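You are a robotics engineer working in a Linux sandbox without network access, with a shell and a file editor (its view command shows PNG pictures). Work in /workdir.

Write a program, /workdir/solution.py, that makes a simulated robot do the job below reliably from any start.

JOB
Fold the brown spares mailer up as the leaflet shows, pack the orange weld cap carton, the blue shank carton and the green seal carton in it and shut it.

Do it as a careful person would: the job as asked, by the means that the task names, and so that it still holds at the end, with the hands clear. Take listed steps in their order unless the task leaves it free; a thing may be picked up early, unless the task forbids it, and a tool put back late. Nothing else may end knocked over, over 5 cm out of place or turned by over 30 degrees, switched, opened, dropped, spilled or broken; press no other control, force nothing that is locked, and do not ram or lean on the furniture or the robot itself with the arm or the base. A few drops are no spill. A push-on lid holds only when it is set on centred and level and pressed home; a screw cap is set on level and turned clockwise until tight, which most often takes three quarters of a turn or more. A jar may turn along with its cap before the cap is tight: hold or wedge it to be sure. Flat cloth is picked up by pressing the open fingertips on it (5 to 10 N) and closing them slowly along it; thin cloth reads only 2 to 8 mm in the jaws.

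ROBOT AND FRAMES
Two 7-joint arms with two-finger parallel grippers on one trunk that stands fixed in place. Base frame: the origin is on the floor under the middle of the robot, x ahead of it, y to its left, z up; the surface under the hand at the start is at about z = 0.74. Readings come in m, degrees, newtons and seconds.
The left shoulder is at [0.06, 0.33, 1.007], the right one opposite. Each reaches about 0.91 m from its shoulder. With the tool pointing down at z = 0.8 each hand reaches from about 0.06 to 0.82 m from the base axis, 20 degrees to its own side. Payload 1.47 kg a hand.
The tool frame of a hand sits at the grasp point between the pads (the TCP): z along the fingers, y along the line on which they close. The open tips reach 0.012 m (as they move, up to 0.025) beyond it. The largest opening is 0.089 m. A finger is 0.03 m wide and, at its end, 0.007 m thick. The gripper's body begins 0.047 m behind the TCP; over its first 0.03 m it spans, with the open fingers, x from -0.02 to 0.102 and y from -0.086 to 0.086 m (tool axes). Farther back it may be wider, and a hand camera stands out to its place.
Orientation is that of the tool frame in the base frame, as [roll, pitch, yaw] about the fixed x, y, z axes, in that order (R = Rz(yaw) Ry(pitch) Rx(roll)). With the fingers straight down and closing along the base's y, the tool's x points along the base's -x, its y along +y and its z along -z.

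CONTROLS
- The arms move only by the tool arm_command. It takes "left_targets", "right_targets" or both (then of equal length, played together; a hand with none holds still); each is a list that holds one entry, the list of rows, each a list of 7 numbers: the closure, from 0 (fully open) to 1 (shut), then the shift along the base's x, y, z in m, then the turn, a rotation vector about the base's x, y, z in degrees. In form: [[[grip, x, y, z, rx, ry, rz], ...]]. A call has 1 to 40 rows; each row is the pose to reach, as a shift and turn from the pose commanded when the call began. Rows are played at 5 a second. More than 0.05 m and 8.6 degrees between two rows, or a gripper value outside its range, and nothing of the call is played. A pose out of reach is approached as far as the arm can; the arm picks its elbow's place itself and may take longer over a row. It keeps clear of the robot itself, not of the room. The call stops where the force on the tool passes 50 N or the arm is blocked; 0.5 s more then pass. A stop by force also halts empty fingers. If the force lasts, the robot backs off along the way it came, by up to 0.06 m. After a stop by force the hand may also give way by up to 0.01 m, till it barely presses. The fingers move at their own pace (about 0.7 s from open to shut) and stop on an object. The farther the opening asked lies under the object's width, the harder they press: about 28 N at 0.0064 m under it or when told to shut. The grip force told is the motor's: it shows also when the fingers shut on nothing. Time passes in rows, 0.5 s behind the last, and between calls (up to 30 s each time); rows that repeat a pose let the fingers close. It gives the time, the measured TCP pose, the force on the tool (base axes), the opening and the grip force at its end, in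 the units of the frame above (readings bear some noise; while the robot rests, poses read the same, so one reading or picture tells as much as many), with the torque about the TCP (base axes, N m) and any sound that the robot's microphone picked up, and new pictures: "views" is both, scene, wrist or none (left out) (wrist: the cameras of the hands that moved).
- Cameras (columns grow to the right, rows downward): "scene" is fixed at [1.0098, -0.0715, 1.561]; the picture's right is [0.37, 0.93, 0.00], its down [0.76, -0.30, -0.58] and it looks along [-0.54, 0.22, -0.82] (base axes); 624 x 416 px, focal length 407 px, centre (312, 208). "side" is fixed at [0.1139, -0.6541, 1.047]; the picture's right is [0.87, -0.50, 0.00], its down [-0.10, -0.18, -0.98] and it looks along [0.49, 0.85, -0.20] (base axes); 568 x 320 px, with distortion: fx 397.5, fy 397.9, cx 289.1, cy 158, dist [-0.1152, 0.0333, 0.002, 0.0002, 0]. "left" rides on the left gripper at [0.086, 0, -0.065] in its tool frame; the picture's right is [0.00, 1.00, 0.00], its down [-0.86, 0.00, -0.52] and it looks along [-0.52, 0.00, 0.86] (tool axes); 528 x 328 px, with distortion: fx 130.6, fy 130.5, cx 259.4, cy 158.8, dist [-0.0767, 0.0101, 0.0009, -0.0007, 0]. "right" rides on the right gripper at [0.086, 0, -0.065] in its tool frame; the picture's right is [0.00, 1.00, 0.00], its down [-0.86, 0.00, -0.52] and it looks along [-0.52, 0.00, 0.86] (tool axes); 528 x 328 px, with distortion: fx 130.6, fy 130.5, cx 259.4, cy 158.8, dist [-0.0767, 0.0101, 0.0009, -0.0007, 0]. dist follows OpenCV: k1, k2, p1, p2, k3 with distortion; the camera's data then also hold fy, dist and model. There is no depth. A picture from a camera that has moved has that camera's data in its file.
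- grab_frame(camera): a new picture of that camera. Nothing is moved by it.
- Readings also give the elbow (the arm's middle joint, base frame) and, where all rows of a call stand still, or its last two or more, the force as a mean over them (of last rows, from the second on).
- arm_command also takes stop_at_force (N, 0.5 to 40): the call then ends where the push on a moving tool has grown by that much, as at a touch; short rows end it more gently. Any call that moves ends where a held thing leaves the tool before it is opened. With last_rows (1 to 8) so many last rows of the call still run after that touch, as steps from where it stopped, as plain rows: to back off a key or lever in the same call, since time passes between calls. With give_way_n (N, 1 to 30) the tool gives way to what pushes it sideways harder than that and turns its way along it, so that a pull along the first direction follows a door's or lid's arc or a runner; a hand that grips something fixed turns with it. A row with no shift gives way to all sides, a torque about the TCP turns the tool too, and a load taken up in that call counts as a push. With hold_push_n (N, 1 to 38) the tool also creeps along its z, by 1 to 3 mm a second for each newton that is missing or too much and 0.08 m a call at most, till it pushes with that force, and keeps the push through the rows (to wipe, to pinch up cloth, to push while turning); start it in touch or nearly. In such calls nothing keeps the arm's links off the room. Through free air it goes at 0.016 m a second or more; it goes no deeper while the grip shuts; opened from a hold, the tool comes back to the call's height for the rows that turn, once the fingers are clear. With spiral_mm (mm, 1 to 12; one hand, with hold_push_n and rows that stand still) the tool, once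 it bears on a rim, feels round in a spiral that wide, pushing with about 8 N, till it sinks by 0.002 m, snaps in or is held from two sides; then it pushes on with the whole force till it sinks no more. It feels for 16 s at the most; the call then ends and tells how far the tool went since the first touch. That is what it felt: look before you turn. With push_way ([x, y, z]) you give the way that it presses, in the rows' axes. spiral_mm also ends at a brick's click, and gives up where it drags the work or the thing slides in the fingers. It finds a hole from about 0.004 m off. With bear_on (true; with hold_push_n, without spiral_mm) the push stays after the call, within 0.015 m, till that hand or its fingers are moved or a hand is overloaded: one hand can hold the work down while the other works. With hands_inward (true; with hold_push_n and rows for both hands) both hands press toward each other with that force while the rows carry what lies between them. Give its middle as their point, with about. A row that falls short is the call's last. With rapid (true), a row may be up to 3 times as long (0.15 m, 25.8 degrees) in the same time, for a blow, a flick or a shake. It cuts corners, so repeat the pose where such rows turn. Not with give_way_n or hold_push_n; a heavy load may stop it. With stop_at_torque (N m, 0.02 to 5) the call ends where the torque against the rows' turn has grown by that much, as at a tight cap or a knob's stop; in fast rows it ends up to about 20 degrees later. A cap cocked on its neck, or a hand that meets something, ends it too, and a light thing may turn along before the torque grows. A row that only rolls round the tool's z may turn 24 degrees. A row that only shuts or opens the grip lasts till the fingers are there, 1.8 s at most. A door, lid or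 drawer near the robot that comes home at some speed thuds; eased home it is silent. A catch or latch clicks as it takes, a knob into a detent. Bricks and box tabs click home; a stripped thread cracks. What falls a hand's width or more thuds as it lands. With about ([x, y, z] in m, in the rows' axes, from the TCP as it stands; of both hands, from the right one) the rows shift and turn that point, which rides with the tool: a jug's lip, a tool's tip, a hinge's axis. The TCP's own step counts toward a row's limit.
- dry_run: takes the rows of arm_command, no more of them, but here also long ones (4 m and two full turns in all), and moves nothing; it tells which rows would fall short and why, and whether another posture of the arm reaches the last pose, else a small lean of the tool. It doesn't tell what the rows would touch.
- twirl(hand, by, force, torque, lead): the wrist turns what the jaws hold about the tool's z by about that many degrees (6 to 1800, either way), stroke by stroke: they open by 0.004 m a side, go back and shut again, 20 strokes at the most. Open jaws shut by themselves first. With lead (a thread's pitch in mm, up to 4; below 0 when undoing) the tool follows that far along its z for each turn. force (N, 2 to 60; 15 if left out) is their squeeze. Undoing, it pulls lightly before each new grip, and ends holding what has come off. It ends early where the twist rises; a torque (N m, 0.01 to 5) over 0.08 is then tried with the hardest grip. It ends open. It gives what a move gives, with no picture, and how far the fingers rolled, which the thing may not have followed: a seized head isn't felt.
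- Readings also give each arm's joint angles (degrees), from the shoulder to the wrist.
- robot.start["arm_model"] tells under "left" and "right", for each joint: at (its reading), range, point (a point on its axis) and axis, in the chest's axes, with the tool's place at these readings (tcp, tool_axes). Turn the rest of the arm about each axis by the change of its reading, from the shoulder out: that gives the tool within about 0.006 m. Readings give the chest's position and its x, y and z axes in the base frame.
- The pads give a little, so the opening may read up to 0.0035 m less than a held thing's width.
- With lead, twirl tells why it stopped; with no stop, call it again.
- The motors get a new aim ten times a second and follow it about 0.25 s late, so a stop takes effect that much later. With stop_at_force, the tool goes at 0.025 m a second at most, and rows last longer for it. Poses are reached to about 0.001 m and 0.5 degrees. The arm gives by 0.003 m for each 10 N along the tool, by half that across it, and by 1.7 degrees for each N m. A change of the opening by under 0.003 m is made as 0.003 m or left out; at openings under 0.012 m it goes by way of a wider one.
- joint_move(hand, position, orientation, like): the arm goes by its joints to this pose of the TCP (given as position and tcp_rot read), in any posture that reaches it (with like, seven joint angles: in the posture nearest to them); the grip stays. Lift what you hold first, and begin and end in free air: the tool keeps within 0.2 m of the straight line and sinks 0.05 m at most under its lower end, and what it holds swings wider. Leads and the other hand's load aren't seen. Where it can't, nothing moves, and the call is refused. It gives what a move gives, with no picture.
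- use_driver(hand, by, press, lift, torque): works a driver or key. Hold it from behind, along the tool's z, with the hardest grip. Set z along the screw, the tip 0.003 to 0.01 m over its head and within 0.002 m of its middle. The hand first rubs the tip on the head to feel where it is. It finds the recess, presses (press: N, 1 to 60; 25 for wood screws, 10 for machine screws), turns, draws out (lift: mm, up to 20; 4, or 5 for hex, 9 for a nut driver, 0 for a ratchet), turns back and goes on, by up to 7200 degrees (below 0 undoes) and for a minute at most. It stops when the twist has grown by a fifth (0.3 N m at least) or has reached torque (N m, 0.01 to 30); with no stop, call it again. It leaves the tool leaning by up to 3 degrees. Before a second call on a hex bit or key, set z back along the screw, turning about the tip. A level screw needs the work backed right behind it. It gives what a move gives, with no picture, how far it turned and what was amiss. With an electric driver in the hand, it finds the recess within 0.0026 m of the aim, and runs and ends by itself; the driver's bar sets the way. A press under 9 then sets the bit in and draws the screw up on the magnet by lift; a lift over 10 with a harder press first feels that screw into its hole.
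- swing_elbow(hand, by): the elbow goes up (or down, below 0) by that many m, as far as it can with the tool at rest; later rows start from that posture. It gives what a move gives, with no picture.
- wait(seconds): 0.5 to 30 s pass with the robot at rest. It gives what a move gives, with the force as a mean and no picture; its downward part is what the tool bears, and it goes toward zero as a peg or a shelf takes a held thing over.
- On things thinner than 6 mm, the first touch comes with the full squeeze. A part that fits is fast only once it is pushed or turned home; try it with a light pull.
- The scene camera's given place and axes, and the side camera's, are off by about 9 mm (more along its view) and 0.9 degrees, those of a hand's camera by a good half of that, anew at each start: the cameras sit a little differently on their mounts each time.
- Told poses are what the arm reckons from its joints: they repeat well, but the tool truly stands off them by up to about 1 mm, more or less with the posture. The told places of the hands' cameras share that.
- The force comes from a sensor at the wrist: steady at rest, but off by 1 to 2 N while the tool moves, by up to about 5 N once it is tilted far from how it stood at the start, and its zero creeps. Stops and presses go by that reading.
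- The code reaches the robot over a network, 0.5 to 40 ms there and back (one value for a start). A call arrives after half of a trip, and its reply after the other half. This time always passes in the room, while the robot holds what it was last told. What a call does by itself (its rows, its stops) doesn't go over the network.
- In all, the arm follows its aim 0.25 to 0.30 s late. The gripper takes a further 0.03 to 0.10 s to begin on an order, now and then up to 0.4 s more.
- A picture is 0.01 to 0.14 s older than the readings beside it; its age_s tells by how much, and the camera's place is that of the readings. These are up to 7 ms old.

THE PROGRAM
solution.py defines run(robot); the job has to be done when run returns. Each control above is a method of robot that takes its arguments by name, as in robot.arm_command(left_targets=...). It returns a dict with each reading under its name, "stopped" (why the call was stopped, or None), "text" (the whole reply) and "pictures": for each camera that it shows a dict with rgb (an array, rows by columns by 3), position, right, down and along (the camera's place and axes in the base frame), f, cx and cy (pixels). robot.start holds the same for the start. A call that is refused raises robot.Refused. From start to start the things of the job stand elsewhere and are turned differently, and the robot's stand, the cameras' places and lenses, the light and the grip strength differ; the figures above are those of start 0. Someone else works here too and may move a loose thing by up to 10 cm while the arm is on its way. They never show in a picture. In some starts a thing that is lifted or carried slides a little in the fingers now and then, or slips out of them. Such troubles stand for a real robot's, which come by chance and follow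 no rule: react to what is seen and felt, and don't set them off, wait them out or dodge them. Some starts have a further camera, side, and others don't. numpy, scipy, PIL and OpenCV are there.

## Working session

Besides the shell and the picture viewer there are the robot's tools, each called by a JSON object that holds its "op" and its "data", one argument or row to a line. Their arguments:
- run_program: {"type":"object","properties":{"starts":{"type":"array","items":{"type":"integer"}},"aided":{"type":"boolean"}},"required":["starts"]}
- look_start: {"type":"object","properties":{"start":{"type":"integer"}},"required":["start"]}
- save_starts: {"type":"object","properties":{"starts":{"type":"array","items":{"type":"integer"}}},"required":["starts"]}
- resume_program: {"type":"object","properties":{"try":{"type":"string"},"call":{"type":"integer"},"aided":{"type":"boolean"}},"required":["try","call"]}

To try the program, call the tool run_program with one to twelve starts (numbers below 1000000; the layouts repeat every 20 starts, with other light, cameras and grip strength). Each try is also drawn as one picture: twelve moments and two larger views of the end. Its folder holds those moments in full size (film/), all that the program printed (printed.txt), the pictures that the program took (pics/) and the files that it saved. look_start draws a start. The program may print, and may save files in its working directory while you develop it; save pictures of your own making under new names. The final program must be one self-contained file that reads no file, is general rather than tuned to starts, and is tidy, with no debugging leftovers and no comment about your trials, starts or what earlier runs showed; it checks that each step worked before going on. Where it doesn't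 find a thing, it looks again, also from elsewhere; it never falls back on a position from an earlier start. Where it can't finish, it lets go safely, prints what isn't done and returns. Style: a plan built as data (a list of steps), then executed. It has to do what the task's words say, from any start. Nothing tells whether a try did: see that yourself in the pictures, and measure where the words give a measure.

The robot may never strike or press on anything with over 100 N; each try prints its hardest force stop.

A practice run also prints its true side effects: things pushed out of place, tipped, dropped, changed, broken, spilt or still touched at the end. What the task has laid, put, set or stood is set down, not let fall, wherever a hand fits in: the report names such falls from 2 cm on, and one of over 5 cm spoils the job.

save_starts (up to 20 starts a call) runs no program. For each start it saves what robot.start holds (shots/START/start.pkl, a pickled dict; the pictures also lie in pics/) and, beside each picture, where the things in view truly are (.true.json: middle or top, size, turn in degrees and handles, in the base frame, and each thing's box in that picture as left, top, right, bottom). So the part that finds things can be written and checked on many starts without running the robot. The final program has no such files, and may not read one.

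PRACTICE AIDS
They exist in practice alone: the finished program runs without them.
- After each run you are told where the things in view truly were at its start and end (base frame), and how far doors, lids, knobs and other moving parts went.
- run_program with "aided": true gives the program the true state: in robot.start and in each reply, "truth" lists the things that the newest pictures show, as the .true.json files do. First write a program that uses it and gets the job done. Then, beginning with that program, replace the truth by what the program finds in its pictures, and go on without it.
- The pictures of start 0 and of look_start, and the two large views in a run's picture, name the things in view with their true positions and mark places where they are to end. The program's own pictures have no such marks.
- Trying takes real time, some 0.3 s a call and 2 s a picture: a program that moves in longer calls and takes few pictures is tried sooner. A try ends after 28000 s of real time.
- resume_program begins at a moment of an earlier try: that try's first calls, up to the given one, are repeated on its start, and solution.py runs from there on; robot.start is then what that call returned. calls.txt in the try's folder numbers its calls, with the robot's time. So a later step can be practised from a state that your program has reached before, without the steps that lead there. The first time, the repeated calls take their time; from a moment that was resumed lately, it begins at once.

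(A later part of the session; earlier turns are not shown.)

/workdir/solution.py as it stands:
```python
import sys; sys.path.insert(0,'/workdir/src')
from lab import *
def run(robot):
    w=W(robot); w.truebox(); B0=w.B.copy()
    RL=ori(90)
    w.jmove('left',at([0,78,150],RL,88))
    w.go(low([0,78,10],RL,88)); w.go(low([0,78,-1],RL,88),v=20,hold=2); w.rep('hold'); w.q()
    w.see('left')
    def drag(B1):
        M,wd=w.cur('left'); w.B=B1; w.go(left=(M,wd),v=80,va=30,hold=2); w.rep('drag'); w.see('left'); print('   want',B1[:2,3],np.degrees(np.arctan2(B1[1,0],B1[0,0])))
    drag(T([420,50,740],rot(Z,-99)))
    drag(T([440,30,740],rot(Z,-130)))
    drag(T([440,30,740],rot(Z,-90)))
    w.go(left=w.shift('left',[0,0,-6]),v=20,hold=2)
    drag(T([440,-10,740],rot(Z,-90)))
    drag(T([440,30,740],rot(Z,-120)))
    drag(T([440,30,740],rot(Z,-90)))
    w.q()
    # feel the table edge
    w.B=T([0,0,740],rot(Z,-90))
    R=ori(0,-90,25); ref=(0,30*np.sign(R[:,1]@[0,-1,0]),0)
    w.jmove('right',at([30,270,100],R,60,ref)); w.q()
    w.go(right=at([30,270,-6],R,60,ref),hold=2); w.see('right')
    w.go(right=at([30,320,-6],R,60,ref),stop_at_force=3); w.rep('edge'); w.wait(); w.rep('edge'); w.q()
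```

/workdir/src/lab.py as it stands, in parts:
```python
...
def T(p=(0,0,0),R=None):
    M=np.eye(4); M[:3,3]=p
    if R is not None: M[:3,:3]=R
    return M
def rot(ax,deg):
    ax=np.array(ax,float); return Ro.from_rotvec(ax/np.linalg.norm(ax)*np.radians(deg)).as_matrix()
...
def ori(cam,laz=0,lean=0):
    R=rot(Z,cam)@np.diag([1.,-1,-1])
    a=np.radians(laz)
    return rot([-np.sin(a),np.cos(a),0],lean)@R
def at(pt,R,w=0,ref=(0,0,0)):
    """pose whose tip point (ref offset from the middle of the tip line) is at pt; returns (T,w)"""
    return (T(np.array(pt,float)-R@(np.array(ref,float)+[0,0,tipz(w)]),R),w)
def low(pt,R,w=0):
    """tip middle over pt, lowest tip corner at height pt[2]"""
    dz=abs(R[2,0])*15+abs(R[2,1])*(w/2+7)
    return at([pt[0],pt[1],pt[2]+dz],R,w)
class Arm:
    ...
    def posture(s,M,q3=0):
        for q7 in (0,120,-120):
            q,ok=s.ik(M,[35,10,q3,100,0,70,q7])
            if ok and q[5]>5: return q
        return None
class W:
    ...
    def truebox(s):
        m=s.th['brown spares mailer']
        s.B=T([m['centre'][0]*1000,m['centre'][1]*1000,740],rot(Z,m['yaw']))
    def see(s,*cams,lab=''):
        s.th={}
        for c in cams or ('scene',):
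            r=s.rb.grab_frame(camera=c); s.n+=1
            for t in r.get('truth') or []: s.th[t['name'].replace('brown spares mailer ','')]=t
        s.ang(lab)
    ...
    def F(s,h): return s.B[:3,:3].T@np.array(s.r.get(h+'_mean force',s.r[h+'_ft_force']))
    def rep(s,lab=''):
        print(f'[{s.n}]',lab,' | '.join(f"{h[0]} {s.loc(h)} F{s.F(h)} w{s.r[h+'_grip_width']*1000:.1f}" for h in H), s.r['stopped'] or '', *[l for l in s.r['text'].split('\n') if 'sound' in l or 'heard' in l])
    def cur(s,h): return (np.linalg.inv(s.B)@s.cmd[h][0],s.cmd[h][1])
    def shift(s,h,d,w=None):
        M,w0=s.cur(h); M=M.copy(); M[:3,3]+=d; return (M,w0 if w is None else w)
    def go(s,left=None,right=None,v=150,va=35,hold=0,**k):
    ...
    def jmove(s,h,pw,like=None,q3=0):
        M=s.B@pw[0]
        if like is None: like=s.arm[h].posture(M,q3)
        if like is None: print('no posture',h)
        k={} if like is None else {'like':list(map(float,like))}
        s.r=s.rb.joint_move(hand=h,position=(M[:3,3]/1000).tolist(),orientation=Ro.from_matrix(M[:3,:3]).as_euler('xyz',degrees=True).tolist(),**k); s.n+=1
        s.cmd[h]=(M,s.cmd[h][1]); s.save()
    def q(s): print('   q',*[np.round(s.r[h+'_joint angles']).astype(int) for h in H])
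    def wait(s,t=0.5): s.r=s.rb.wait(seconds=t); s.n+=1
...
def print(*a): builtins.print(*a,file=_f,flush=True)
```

View /workdir/start0/pics/000_scene.png

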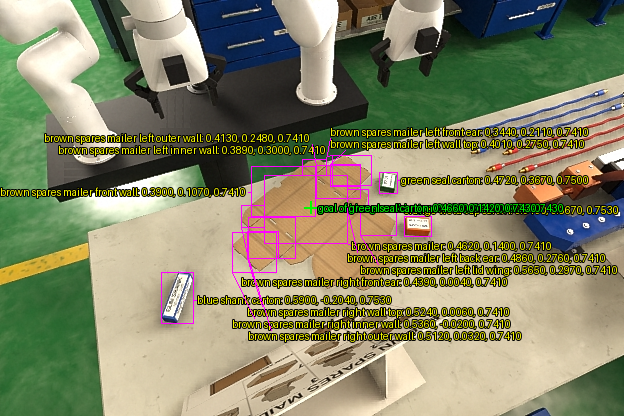

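```bash
cd /workdir; python3 top.py v/top_a.png 0 1 2 3 4 5 6 7 8 9 10 11; cat top.py; python3 -c "
import json
d=json.load(open('shots/11/pics/000_left.true.json'))
print(json.dumps(d)[:5000])"
```

```text
import pickle,sys,numpy as np,cv2
from rect import *
ims=[]
for s in map(int,sys.argv[2:]):
    st=pickle.load(open(f'shots/{s}/start.pkl','rb'))
    res=0.003
    c=st['pictures']['scene']
    # columns: base y from +0.6 to -0.6 ; rows: x from 1.1 to 0
    ys=np.arange(0.6,-0.6,-res); xs=np.arange(1.1,0.0,-res)
    Y,X=np.meshgrid(ys,xs); P=np.stack([X,Y,X*0+.74],-1)
    uv=proj(c,P).astype(np.float32)
    im=cv2.remap(c['rgb'],uv[...,0],uv[...,1],cv2.INTER_LINEAR)[:,:,::-1].copy()
    for x in np.arange(0.1,1.05,0.1):
        r=int((1.1-x)/res); cv2.line(im,(195,r),(205,r),(0,0,255)); cv2.putText(im,f'{x:.1f}',(0,r+4),0,.35,(0,255,255))
    cv2.putText(im,str(s),(360,20),0,.7,(0,255,255),2)
    ims.append(im)
while len(ims)%4: ims.append(ims[0]*0)
cv2.imwrite(sys.argv[1],np.vstack([np.hstack(ims[i:i+4]) for i in range(0,len(ims),4)]))
{"time_s": 0.0, "things": [{"name": "brown spares mailer", "centre": [0.445, 0.05, 0.741], "size": [0.186, 0.108, 0.003], "yaw": -99.0, "tilt": 0, "foot_top_z": [0.74, 0.743], "box": [67, 28, 176, 109]}, {"name": "orange weld cap carton", "centre": [0.409, 0.374, 0.753], "size": [0.056, 0.038, 0.026], "yaw": 71.0, "tilt": 0, "foot_top_z": [0.74, 0.766], "box": [259, 24, 297, 63]}, {"name": "brown spares mailer inside", "top": [0.449, 0.05, 0.743], "size": [0.142, 0.081], "yaw": -99.0}, {"name": "blue shank carton", "centre": [0.387, -0.355, 0.753], "size": [0.105, 0.028, 0.026], "yaw": 2.0, "tilt": 0, "foot_top_z": [0.74, 0.766]}, {"name": "green seal carton", "centre": [0.615, 0.353, 0.75], "size": [0.048, 0.038, 0.02], "yaw": -17.0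, "tilt": 0, "foot_top_z": [0.74, 0.76], "box": [254, 133, 274, 155]}, {"name": "brown spares mailer right wall top", "centre": [0.422, -0.096, 0.741], "moves": "turns", "axis": [-0.99, 0.16, 0.0], "pivot": [0.423, -0.092, 0.741], "now": 0.0, "shut_open": [90.0, 0.0], "box": [29, 25, 76, 91]}, {"name": "brown spares mailer right inner wall", "centre": [0.418, -0.124, 0.741], "handles": [[0.415, -0.141, 0.741]], "moves": "turns", "axis": [-0.99, 0.16, 0.0], "pivot": [0.422, -0.099, 0.741], "now": 0.0, "shut_open": [90.0, 0.0], "box": [-13, 14, 72, 90]}, {"name": "brown spares mailer right outer wall", "centre": [0.427, -0.067, 0.741], "moves": "turns", "axis": [-0.99, 0.16, 0.0], "pivot": [0.431, -0.042, 0.741], "now": -0.0, "shut_open": [90.0, 0.0], "box": [31, 22, 100, 96]}, {"name": "brown spares mailer right back ear", "centre": [0.505, -0.074, 0.741], "handles": [[0.498, -0.092, 0.741]], "moves": "turns", "axis": [-0.99, 0.16, 0.0], "pivot": [0.51, -0.051, 0.741], "now": 0.0, "shut_open": [90.0, 0.0], "box": [78, 92, 107, 116]}, {"name": "brown spares mailer right front ear", "centre": [0.35, -0.049, 0.741], "handles": [[0.351, -0.068, 0.741]], "moves": "turns", "axis": [-0.99, 0.16, 0.0], "pivot": [0.352, -0.026, 0.741], "now": -0.0, "shut_open": [90.0, 0.0], "box": [4, -23, 69, 32]}, {"name": "brown spares mailer left inner wall", "centre": [0.473, 0.224, 0.741], "handles": [[0.476, 0.241, 0.741]], "moves": "turns", "axis": [0.99, -0.16, 0.0], "pivot": [0.469, 0.199, 0.741], "now": 0.0, "shut_open": [90.0, 0.0], "box": [190, 52, 219, 108]}, {"name": "brown spares mailer right lid wing", "centre": [0.586, -0.074, 0.741], "handles": [[0.595, -0.091, 0.741]], "moves": "turns", "axis": [-0.99, 0.16, 0.0], "pivot": [0.586, -0.055, 0.741], "now": 0.0, "shut_open": [90.0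, 0.0], "box": [101, 116, 122, 149]}, {"name": "brown spares mailer left wall top", "centre": [0.468, 0.196, 0.741], "moves": "turns", "axis": [0.99, -0.16, 0.0], "pivot": [0.468, 0.193, 0.741], "now": 0.0, "shut_open": [90.0, 0.0], "box": [186, 52, 197, 105]}, {"name": "brown spares mailer back wall", "centre": [0.524, 0.038, 0.741], "moves": "turns", "axis": [-0.16, -0.99, 0.0], "pivot": [0.499, 0.042, 0.741], "now": -0.0, "shut_open": [90.0, 0.0], "box": [96, 89, 175, 127]}, {"name": "brown spares mailer left back ear", "centre": [0.54, 0.15, 0.741], "handles": [[0.539, 0.169, 0.741]], "moves": "turns", "axis": [0.99, -0.16, 0.0], "pivot": [0.539, 0.126, 0.741], "now": 0.0, "shut_open": [90.0, 0.0], "box": [169, 103, 192, 124]}, {"name": "brown spares mailer left outer wall", "centre": [0.464, 0.168, 0.741], "moves": "turns", "axis": [0.99, -0.16, 0.0], "pivot": [0.46, 0.142, 0.741], "now": -0.0, "shut_open": [90.0, 0.0], "box": [159, 45, 195, 108]}]}
```

View /workdir/v/top_a.png

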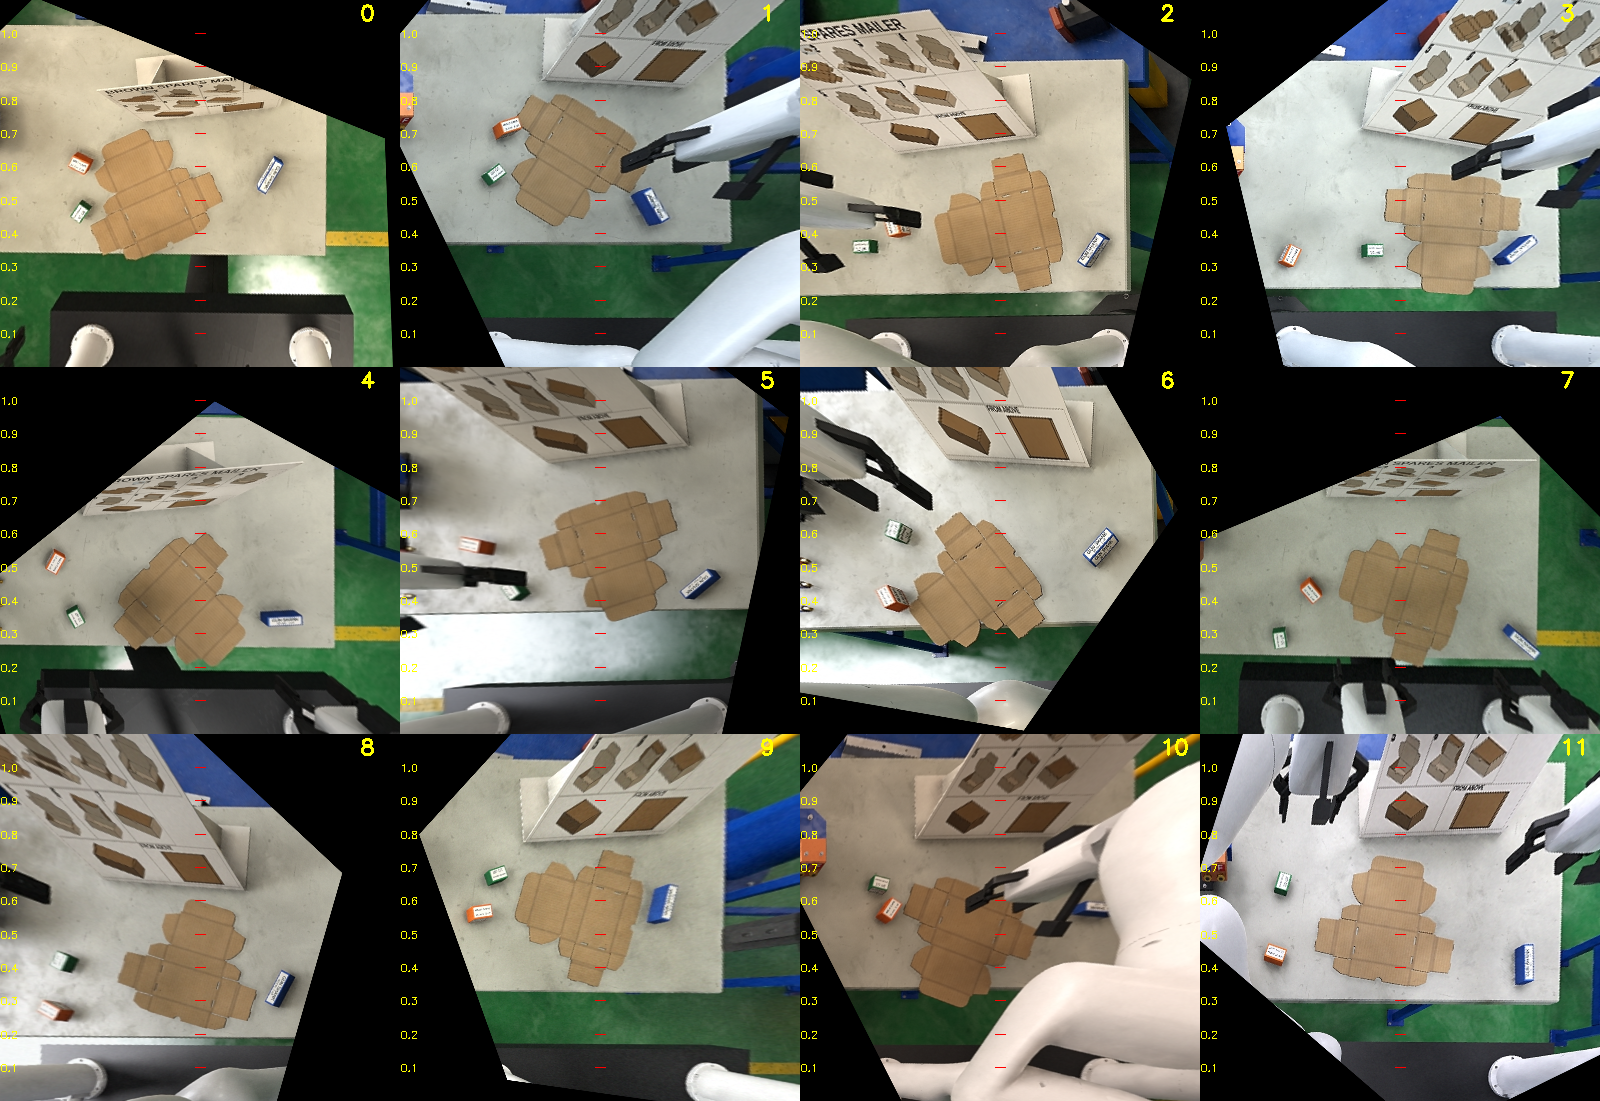

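```bash
cd /workdir; cat > src/ex16.py <<'E'
import sys; sys.path.insert(0,'/workdir/src')
from lab import *
def run(robot):
    w=W(robot); w.truebox()
    first=True
    for lean,sg in ((20,1),(30,-1),(40,1),(50,-1)):
        R=ori(0,180,lean)
        if first: w.jmove('left',at([-30,30,120],R,88)); first=False
        w.go(low([-30,30,25],R,88)); w.q()
        w.go(low([-30,30,6],R,88),hold=2); F0=w.F('left')
        w.go(low([-30,30,-8],R,88),stop_at_force=3); w.wait(); w.rep('touch %d'%lean); print(w.F('left')-F0)
        w.go(w.shift('left',[0,0,-2]),hold=2); print(w.F('left')-F0)
        def drag(D):
            M,wd=w.cur('left'); w.B=w.B@D; w.go(left=(M,wd),v=80,va=30,hold=2); print('F',w.F('left')-F0); w.see('left'); print('   want',w.B[:2,3],np.degrees(np.arctan2(w.B[1,0],w.B[0,0])))
        drag(T([0,sg*25,0]))
        drag(T([0,0,0],rot(Z,sg*20)))
        w.go(w.shift('left',[0,0,25])); w.see('left'); w.truebox()
E
cp src/ex16.py solution.py
```

```text
(no output)
```

{"op": "run_program", "data": {
  "starts": [11],
  "aided": true
}}

```text
start 11: the program ran to its end; ended at 43 s after 45 calls; force stops 0; side effects: none; picture: runs/027_start11/film.png
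truly, at the start (base frame, m): brown spares mailer middle [0.445, 0.05, 0.741], turned -99.0 degrees; orange weld cap carton middle [0.409, 0.374, 0.753], turned 71.0 degrees; brown spares mailer inside top [0.449, 0.05, 0.743], turned -99.0 degrees; blue shank carton middle [0.387, -0.355, 0.753], turned 2.0 degrees; green seal carton middle [0.615, 0.353, 0.75], turned -17.0 degrees; brown spares mailer right wall top middle [0.422, -0.096, 0.741], turned to 0.0 degrees (shut 90.0, open 0.0); brown spares mailer right inner wall middle [0.418, -0.124, 0.741], turned to 0.0 degrees (shut 90.0, open 0.0); brown spares mailer right outer wall middle [0.427, -0.067, 0.741], turned to -0.0 degrees (shut 90.0, open 0.0); brown spares mailer right back ear middle [0.505, -0.074, 0.741], turned to 0.0 degrees (shut 90.0, open 0.0); brown spares mailer right front ear middle [0.35, -0.049, 0.741], turned to -0.0 degrees (shut 90.0, open 0.0); brown spares mailer left inner wall middle [0.473, 0.224, 0.741], turned to 0.0 degrees (shut 90.0, open 0.0); brown spares mailer right lid wing middle [0.586, -0.074, 0.741], turned to 0.0 degrees (shut 90.0, open 0.0); brown spares mailer left wall top middle [0.468, 0.196, 0.741], turned to 0.0 degrees (shut 90.0, open 0.0); brown spares mailer back wall middle [0.524, 0.038, 0.741], turned to -0.0 degrees (shut 90.0, open 0.0); brown spares mailer left back ear middle [0.54, 0.15, 0.741], turned to 0.0 degrees (shut 90.0, open 0.0); brown spares mailer left outer wall middle [0.464, 0.168, 0.741], turned to -0.0 degrees (shut 90.0, open 0.0)
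truly, at the end (base frame, m): brown spares mailer middle [0.46, 0.044, 0.742], turned -98.0 degrees; orange weld cap carton middle [0.409, 0.374, 0.753], turned 71.0 degrees; brown spares mailer inside top [0.464, 0.043, 0.743], turned -98.0 degrees; blue shank carton middle [0.387, -0.355, 0.753], turned 2.0 degrees; green seal carton middle [0.615, 0.353, 0.75], turned -17.0 degrees; brown spares mailer back wall middle [0.539, 0.032, 0.741], turned to -0.0 degrees (shut 90.0, open 0.0); brown spares mailer left outer wall middle [0.477, 0.161, 0.742], turned to 0.0 degrees (shut 90.0, open 0.0); brown spares mailer left back ear middle [0.554, 0.144, 0.742], turned to 0.0 degrees (shut 90.0, open 0.0); brown spares mailer front wall middle [0.382, 0.055, 0.742], turned to 0.0 degrees (shut 90.0, open 0.0); brown spares mailer left wall top middle [0.482, 0.19, 0.742], turned to 0.0 degrees (shut 90.0, open 0.0); brown spares mailer left front ear middle [0.399, 0.167, 0.742], turned to 0.0 degrees (shut 90.0, open 0.0); brown spares mailer lid middle [0.616, 0.021, 0.742], turned to 0.0 degrees (shut 90.0, open 0.0); brown spares mailer right outer wall middle [0.442, -0.074, 0.742], turned to 0.0 degrees (shut 90.0, open 0.0); brown spares mailer left inner wall middle [0.486, 0.218, 0.742], turned to -0.0 degrees (shut 90.0, open 0.0); brown spares mailer right back ear middle [0.521, -0.08, 0.742], turned to 0.0 degrees (shut 90.0, open 0.0); brown spares mailer left lid wing middle [0.632, 0.12, 0.742], turned to 0.0 degrees (shut 90.0, open 0.0)
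truly, parts that move: brown spares mailer right wall top turns from 90 (shut) to 0 (open) degrees: 0 at the start, 0 to 0 on the way, 0 at the end; brown spares mailer right inner wall turns from 90 (shut) to 0 (open) degrees: 0 at the start, 0 to 0 on the way, 0 at the end; brown spares mailer right outer wall turns from 90 (shut) to 0 (open) degrees: -0 at the start, -0 to -0 on the way, 0 at the end; brown spares mailer right back ear turns from 90 (shut) to 0 (open) degrees: 0 at the start, 0 to 0 on the way, 0 at the end; brown spares mailer right front ear turns from 90 (shut) to 0 (open) degrees: -0 at the start, -0 to -0 on the way, -0 at the end; brown spares mailer left inner wall turns from 90 (shut) to 0 (open) degrees: 0 at the start, 0 to 0 on the way, -0 at the end; brown spares mailer right lid wing turns from 90 (shut) to 0 (open) degrees: 0 at the start, 0 to 0 on the way, 0 at the end; brown spares mailer left wall top turns from 90 (shut) to 0 (open) degrees: 0 at the start, 0 to 0 on the way, 0 at the end
```

```bash
cd /workdir; ./L
```

```text
 q [22 19 4 128 36 32 -104] [26 -5 4 115 0 70 -150]
[5] touch 20 l [-30.4 30.5 7.9] F[-0.3 0.3 0.2] w88.8 | r [150.5 30.2 257.] F[-0. -0. -0.4] w88.8 
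[-0.5 -0.3 0.9]
[-0.7 -1.6 4.2]
F [0.3 -2.2 4.9]
[8] [0.463, 0.047, 0.741] -100.0 0 
 want [469.7 46.1] -99.0
F [0.6 0.7 3.8]
[10] [0.459, 0.048, 0.741] -98.0 0 
 want [469.7 46.1] -79.00000000000001
[12] [0.459, 0.048, 0.742] -98.0 0 
 q [13 22 9 125 48 36 -117] [26 -5 4 115 0 70 -150]
[16] touch 30 l [-29.5 29.8 10.3] F[0.5 0.7 -0.1] w88.8 | r [151. 13.4 257.] F[0.5 -0.2 -0.1] w88.8 
[0. 0.2 0.7]
[-0.3 -1.3 4.3]
F [-0.3 1.3 3.7]
[19] [0.449, 0.05, 0.741] -97.0 0 
 want [434.2 51.5] -98.00000000000001
F [-0.2 -1.9 5.3]
[21] [0.453, 0.047, 0.741] -99.0 0 
 want [434.2 51.5] -117.99999999999999
[23] [0.453, 0.047, 0.742] -99.0 0 
 q [5 24 14 125 58 41 -130] [26 -5 4 115 0 70 -150]
[27] touch 40 l [-30.8 30.3 12.5] F[0.7 0.6 0.1] w88.8 | r [148.8 21.8 257.] F[0.1 -0.1 -0.] w88.8 
[-0.5 -0.1 1.1]
[-1.4 -0.3 4.]
F [-0.2 -1.7 4.6]
[30] [0.47, 0.044, 0.741] -100.0 0 
 want [477.7 43.1] -99.0
F [1.1 1.2 3.9]
[32] [0.467, 0.044, 0.741] -98.0 0 
 want [477.7 43.1] -79.00000000000001
[34] [0.467, 0.044, 0.742] -98.0 0 
 q [-2 29 16 122 65 48 -139] [26 -5 4 115 0 70 -150]
[38] touch 50 l [-29.4 29.6 14.4] F[1.1 1. -0.5] w88.8 | r [148.2 5. 257.] F[0.1 0. -0.1] w88.8 
[-0.1 -0.3 0.9]
[-0.3 -1.4 4.6]
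F [-0.6 0.6 5.1]
[41] [0.457, 0.045, 0.741] -97.0 0 
 want [442.2 47.5] -98.00000000000001
F [-0.7 -1.3 5.]
[43] [0.46, 0.044, 0.741] -98.0 0 
 want [442.2 47.5] -117.99999999999999
[45] [0.46, 0.044, 0.742] -98.0 0 
```

```bash
cd /workdir
cat > /tmp/ik1.py <<'E'
import sys; sys.path.insert(0,'/workdir/src')
from lab import *
st=pickle.load(open('/workdir/shots/11/start.pkl','rb'))
A={h:Arm(st['arm_model'][h],np.array([0,0,1.007])) for h in H}
for edge in (190,280,370):
    B=T([edge+92,30,740],rot(Z,-90))
    for cam in (0,180):
        for lean in (25,40):
            M=B@at([50,-97,-8],ori(cam,-90,lean),30)[0]
            o=[]
            for q3 in (-25,0,25):
                q=A['right'].posture(M,q3)
                o.append(None if q is None else np.round(q).astype(int).tolist())
            print(edge,cam,lean,*o)
for s in range(20):
    st=pickle.load(open(f'/workdir/shots/{s}/start.pkl','rb'))
    print(s,np.round(st['chest position'],3),st['left_position'],st['left_tcp_rot'],st['right_position'],st['right_tcp_rot'],np.round(st['left_joint angles']),np.round(st['right_joint angles']))
E
python3 /tmp/ik1.py | sed 's/  */ /g'
```

```text
190 0 25 [102, 4, -25, 156, -60, 26, -137] [77, 4, 0, 156, -62, 28, -136] [52, 4, 25, 156, -64, 29, -134]
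190 0 40 [115, 10, -25, 153, -68, 39, -118] [89, 9, 0, 153, -71, 43, -116] [64, 10, 25, 153, -74, 47, -115]
190 180 25 [102, 4, -25, 156, -60, 26, 43] [77, 4, 0, 156, -62, 28, 44] [52, 4, 25, 156, -64, 29, 46]
190 180 40 [115, 10, -25, 154, -68, 39, 62] [89, 9, 0, 153, -71, 43, 64] [64, 11, 25, 153, -74, 47, 65]
280 0 25 [85, 9, -25, 152, -67, 20, -145] [60, 8, 0, 151, -71, 23, -143] [35, 9, 25, 151, -74, 26, -141]
280 0 40 [96, 12, -25, 151, -83, 33, -119] [72, 11, 0, 151, -86, 38, -119] [47, 12, 25, 151, -88, 42, -119]
280 180 25 [85, 9, -25, 152, -67, 20, 35] [60, 8, 0, 151, -71, 23, 37] [35, 9, 25, 151, -74, 26, 39]
280 180 40 [96, 12, -25, 151, -83, 33, 61] [71, 11, 0, 151, -86, 38, 61] [47, 12, 25, 151, -88, 42, 61]
370 0 25 [72, 16, -25, 144, -66, 13, -157] [48, 14, 0, 143, -74, 19, -153] [23, 16, 25, 142, -79, 25, -150]
370 0 40 [81, 17, -25, 143, -95, 26, -122] [56, 16, 0, 144, -97, 33, -123] [32, 17, 25, 144, -99, 39, -124]
370 180 25 [72, 15, -25, 144, -66, 13, 23] [48, 14, 0, 143, -74, 19, 27] [23, 16, 25, 142, -79, 25, 30]
370 180 40 [81, 17, -25, 143, -95, 26, 58] [56, 16, 0, 144, -97, 33, 57] [32, 17, 25, 144, -99, 39, 56]
0 [-0. -0. 1.] [0.4272, 0.3721, 1.0561] [179.9, 0.0, 179.9] [0.3859, -0.064, 1.0794] [-180.0, 0.0, 180.0] [-50. -27. 35. 123. 15. 80. 159.] [ 38. -11. 1. 110. 0. 81. -141.]
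1 [ 0. -0. 1.] [0.46, 0.2719, 1.0343] [-180.0, 0.1, -180.0] [0.4784, -0.1107, 1.0193] [-180.0, 0.0, 179.9] [ 82. -34. -58. 119. -29. 81. -146.] [ 24. -1. 4. 110. 0. 72. -152.]
2 [ 0. -0. 1.] [0.4513, 0.2613, 0.9981] [-180.0, 0.0, -179.9] [0.3774, -0.1044, 1.0815] [180.0, 0.0, -180.0] [ 77. -31. -57. 126. -26. 74. -147.] [ 49. -18. -12. 116. -4. 82. -141.]
3 [-0. -0. 1.] [0.4487, 0.1132, 1.0083] [-180.0, 0.0, -180.0] [0.4121, -0.2114, 1.0524] [-180.0, 0.1, 179.9] [ 32. -6. -3. 117. -0. 69. -151.] [ 79. -34. -46. 122. -24. 83. -138.]
4 [-0. 0. 1.] [0.4388, 0.4215, 1.0241] [180.0, 0.0, -180.0] [0.4626, -0.0127, 1.0541] [180.0, 0.0, -180.0] [-40. -19. 23. 125. 8. 73. 160.] [ 28. 7. 11. 95. -1. 79. -141.]
5 [0. 0. 1.] [0.4603, 0.2358, 1.0787] [180.0, 0.0, 180.0] [0.44, -0.1434, 0.9931] [180.0, 0.0, 180.0] [ 65. -19. -44. 112. -13. 82. -155.] [ 84. -17. -52. 123. -14. 68. -142.]
6 [0. 0. 1.] [0.4252, 0.1817, 1.012] [-180.0, 0.0, 179.9] [0.447, -0.1199, 0.9891] [-180.0, 0.0, 180.0] [ 39. -16. -15. 126. -4. 70. -154.] [ 35. -6. -6. 120. -1. 66. -151.]
7 [ 0. -0. 1.] [0.4377, 0.153, 1.0096] [-180.0, 0.1, -179.9] [0.4301, -0.1704, 1.0198] [180.0, 0.0, -180.0] [ 40. -12. -13. 122. -3. 69. -152.] [ 82. -24. -50. 122. -19. 74. -140.]
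8 [0. 0. 1.] [0.4583, 0.3704, 1.01] [180.0, 0.0, -180.0] [0.3882, -0.0526, 1.0621] [-180.0, 0.0, -180.0] [ 63. -31. -57. 124. -26. 76. -163.] [ 36. -10. 4. 112. 1. 78. -140.]
9 [ 0. -0. 1.] [0.3843, 0.2577, 1.0822] [-180.0, 0.0, -179.9] [0.3865, -0.0623, 1.0621] [-180.0, 0.0, -180.0] [ 59. -36. -33. 124. -19. 88. -148.] [ 38. -11. 2. 113. 0. 78. -141.]
10 [-0. -0. 1.] [0.4345, 0.3105, 1.0133] [-180.0, 0.1, -180.0] [0.4447, -0.1265, 1.0113] [-180.0, -0.1, 180.0] [ 72. -39. -54. 127. -31. 80. -149.] [ 47. -8. -18. 118. -3. 70. -150.]
11 [-0. 0. 1.] [0.5613, 0.341, 0.9947] [180.0, 0.0, -179.9] [0.4513, -0.1034, 1.0092] [-180.0, 0.0, 180.0] [ 108. -49. -82. 103. -49. 88. -147.] [ 26. -5. 4. 115. 0. 70. -150.]
12 [ 0. -0. 1.] [0.5022, 0.383, 1.015] [180.0, 0.1, 179.9] [0.4567, -0.0728, 1.0442] [179.9, 0.0, 180.0] [ 68. 65. -115. 111. 58. 102. 128.] [ 28. -1. 5. 106. 0. 76. -147.]
13 [-0. 0. 1.] [0.4818, 0.4036, 1.015] [-179.9, 0.0, -179.9] [0.39, -0.0312, 1.054] [180.0, 0.0, 180.0] [-82. -24. 62. 118. 22. 74. 152.] [ 38. -7. 4. 110. 0. 77. -138.]
14 [-0. -0. 1.] [0.442, 0.232, 1.0245] [180.0, 0.0, -180.0] [0.4461, -0.1238, 0.9768] [179.9, 0.1, -179.9] [ 74. -27. -50. 123. -21. 76. -147.] [ 36. -6. -8. 122. -1. 64. -151.]
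15 [ 0. -0. 1.] [0.5698, 0.3329, 0.9733] [180.0, 0.0, -179.9] [0.3666, -0.138, 1.0794] [-180.0, 0.0, -180.0] [ 111. -51. -84. 103. -51. 86. -145.] [ 60. -25. -22. 120. -9. 83. -139.]
16 [0. 0. 1.] [0.4308, 0.168, 1.0508] [179.9, -0.1, 179.9] [0.4132, -0.2072, 1.0657] [179.9, -0.1, -179.9] [ 40. -15. -14. 118. -4. 76. -153.] [ 80. -33. -46. 120. -23. 85. -139.]
17 [ 0. -0. 1.] [0.4078, 0.219, 1.0422] [180.0, 0.0, 180.0] [0.4253, -0.1838, 1.0464] [180.0, 0.1, 179.9] [ 37. -23. -16. 126. -6. 76. -156.] [ 83. -28. -49. 120. -22. 80. -139.]
18 [-0. 0. 1.] [0.4405, 0.2656, 1.0502] [-179.9, 0.0, -179.9] [0.4426, -0.1349, 1.0231] [180.0, 0.0, 180.0] [ 69. -30. -47. 121. -21. 81. -151.] [ 55. -10. -25. 118. -5. 72. -149.]
19 [0. 0. 1.] [0.3634, 0.286, 1.0823] [-180.0, 0.0, -180.0] [0.4532, -0.0964, 1.0122] [-179.9, 0.1, 179.9] [ 71. -49. -38. 126. -28. 95. -140.] [ 26. -4. 4. 114. 0. 70. -149.]
```

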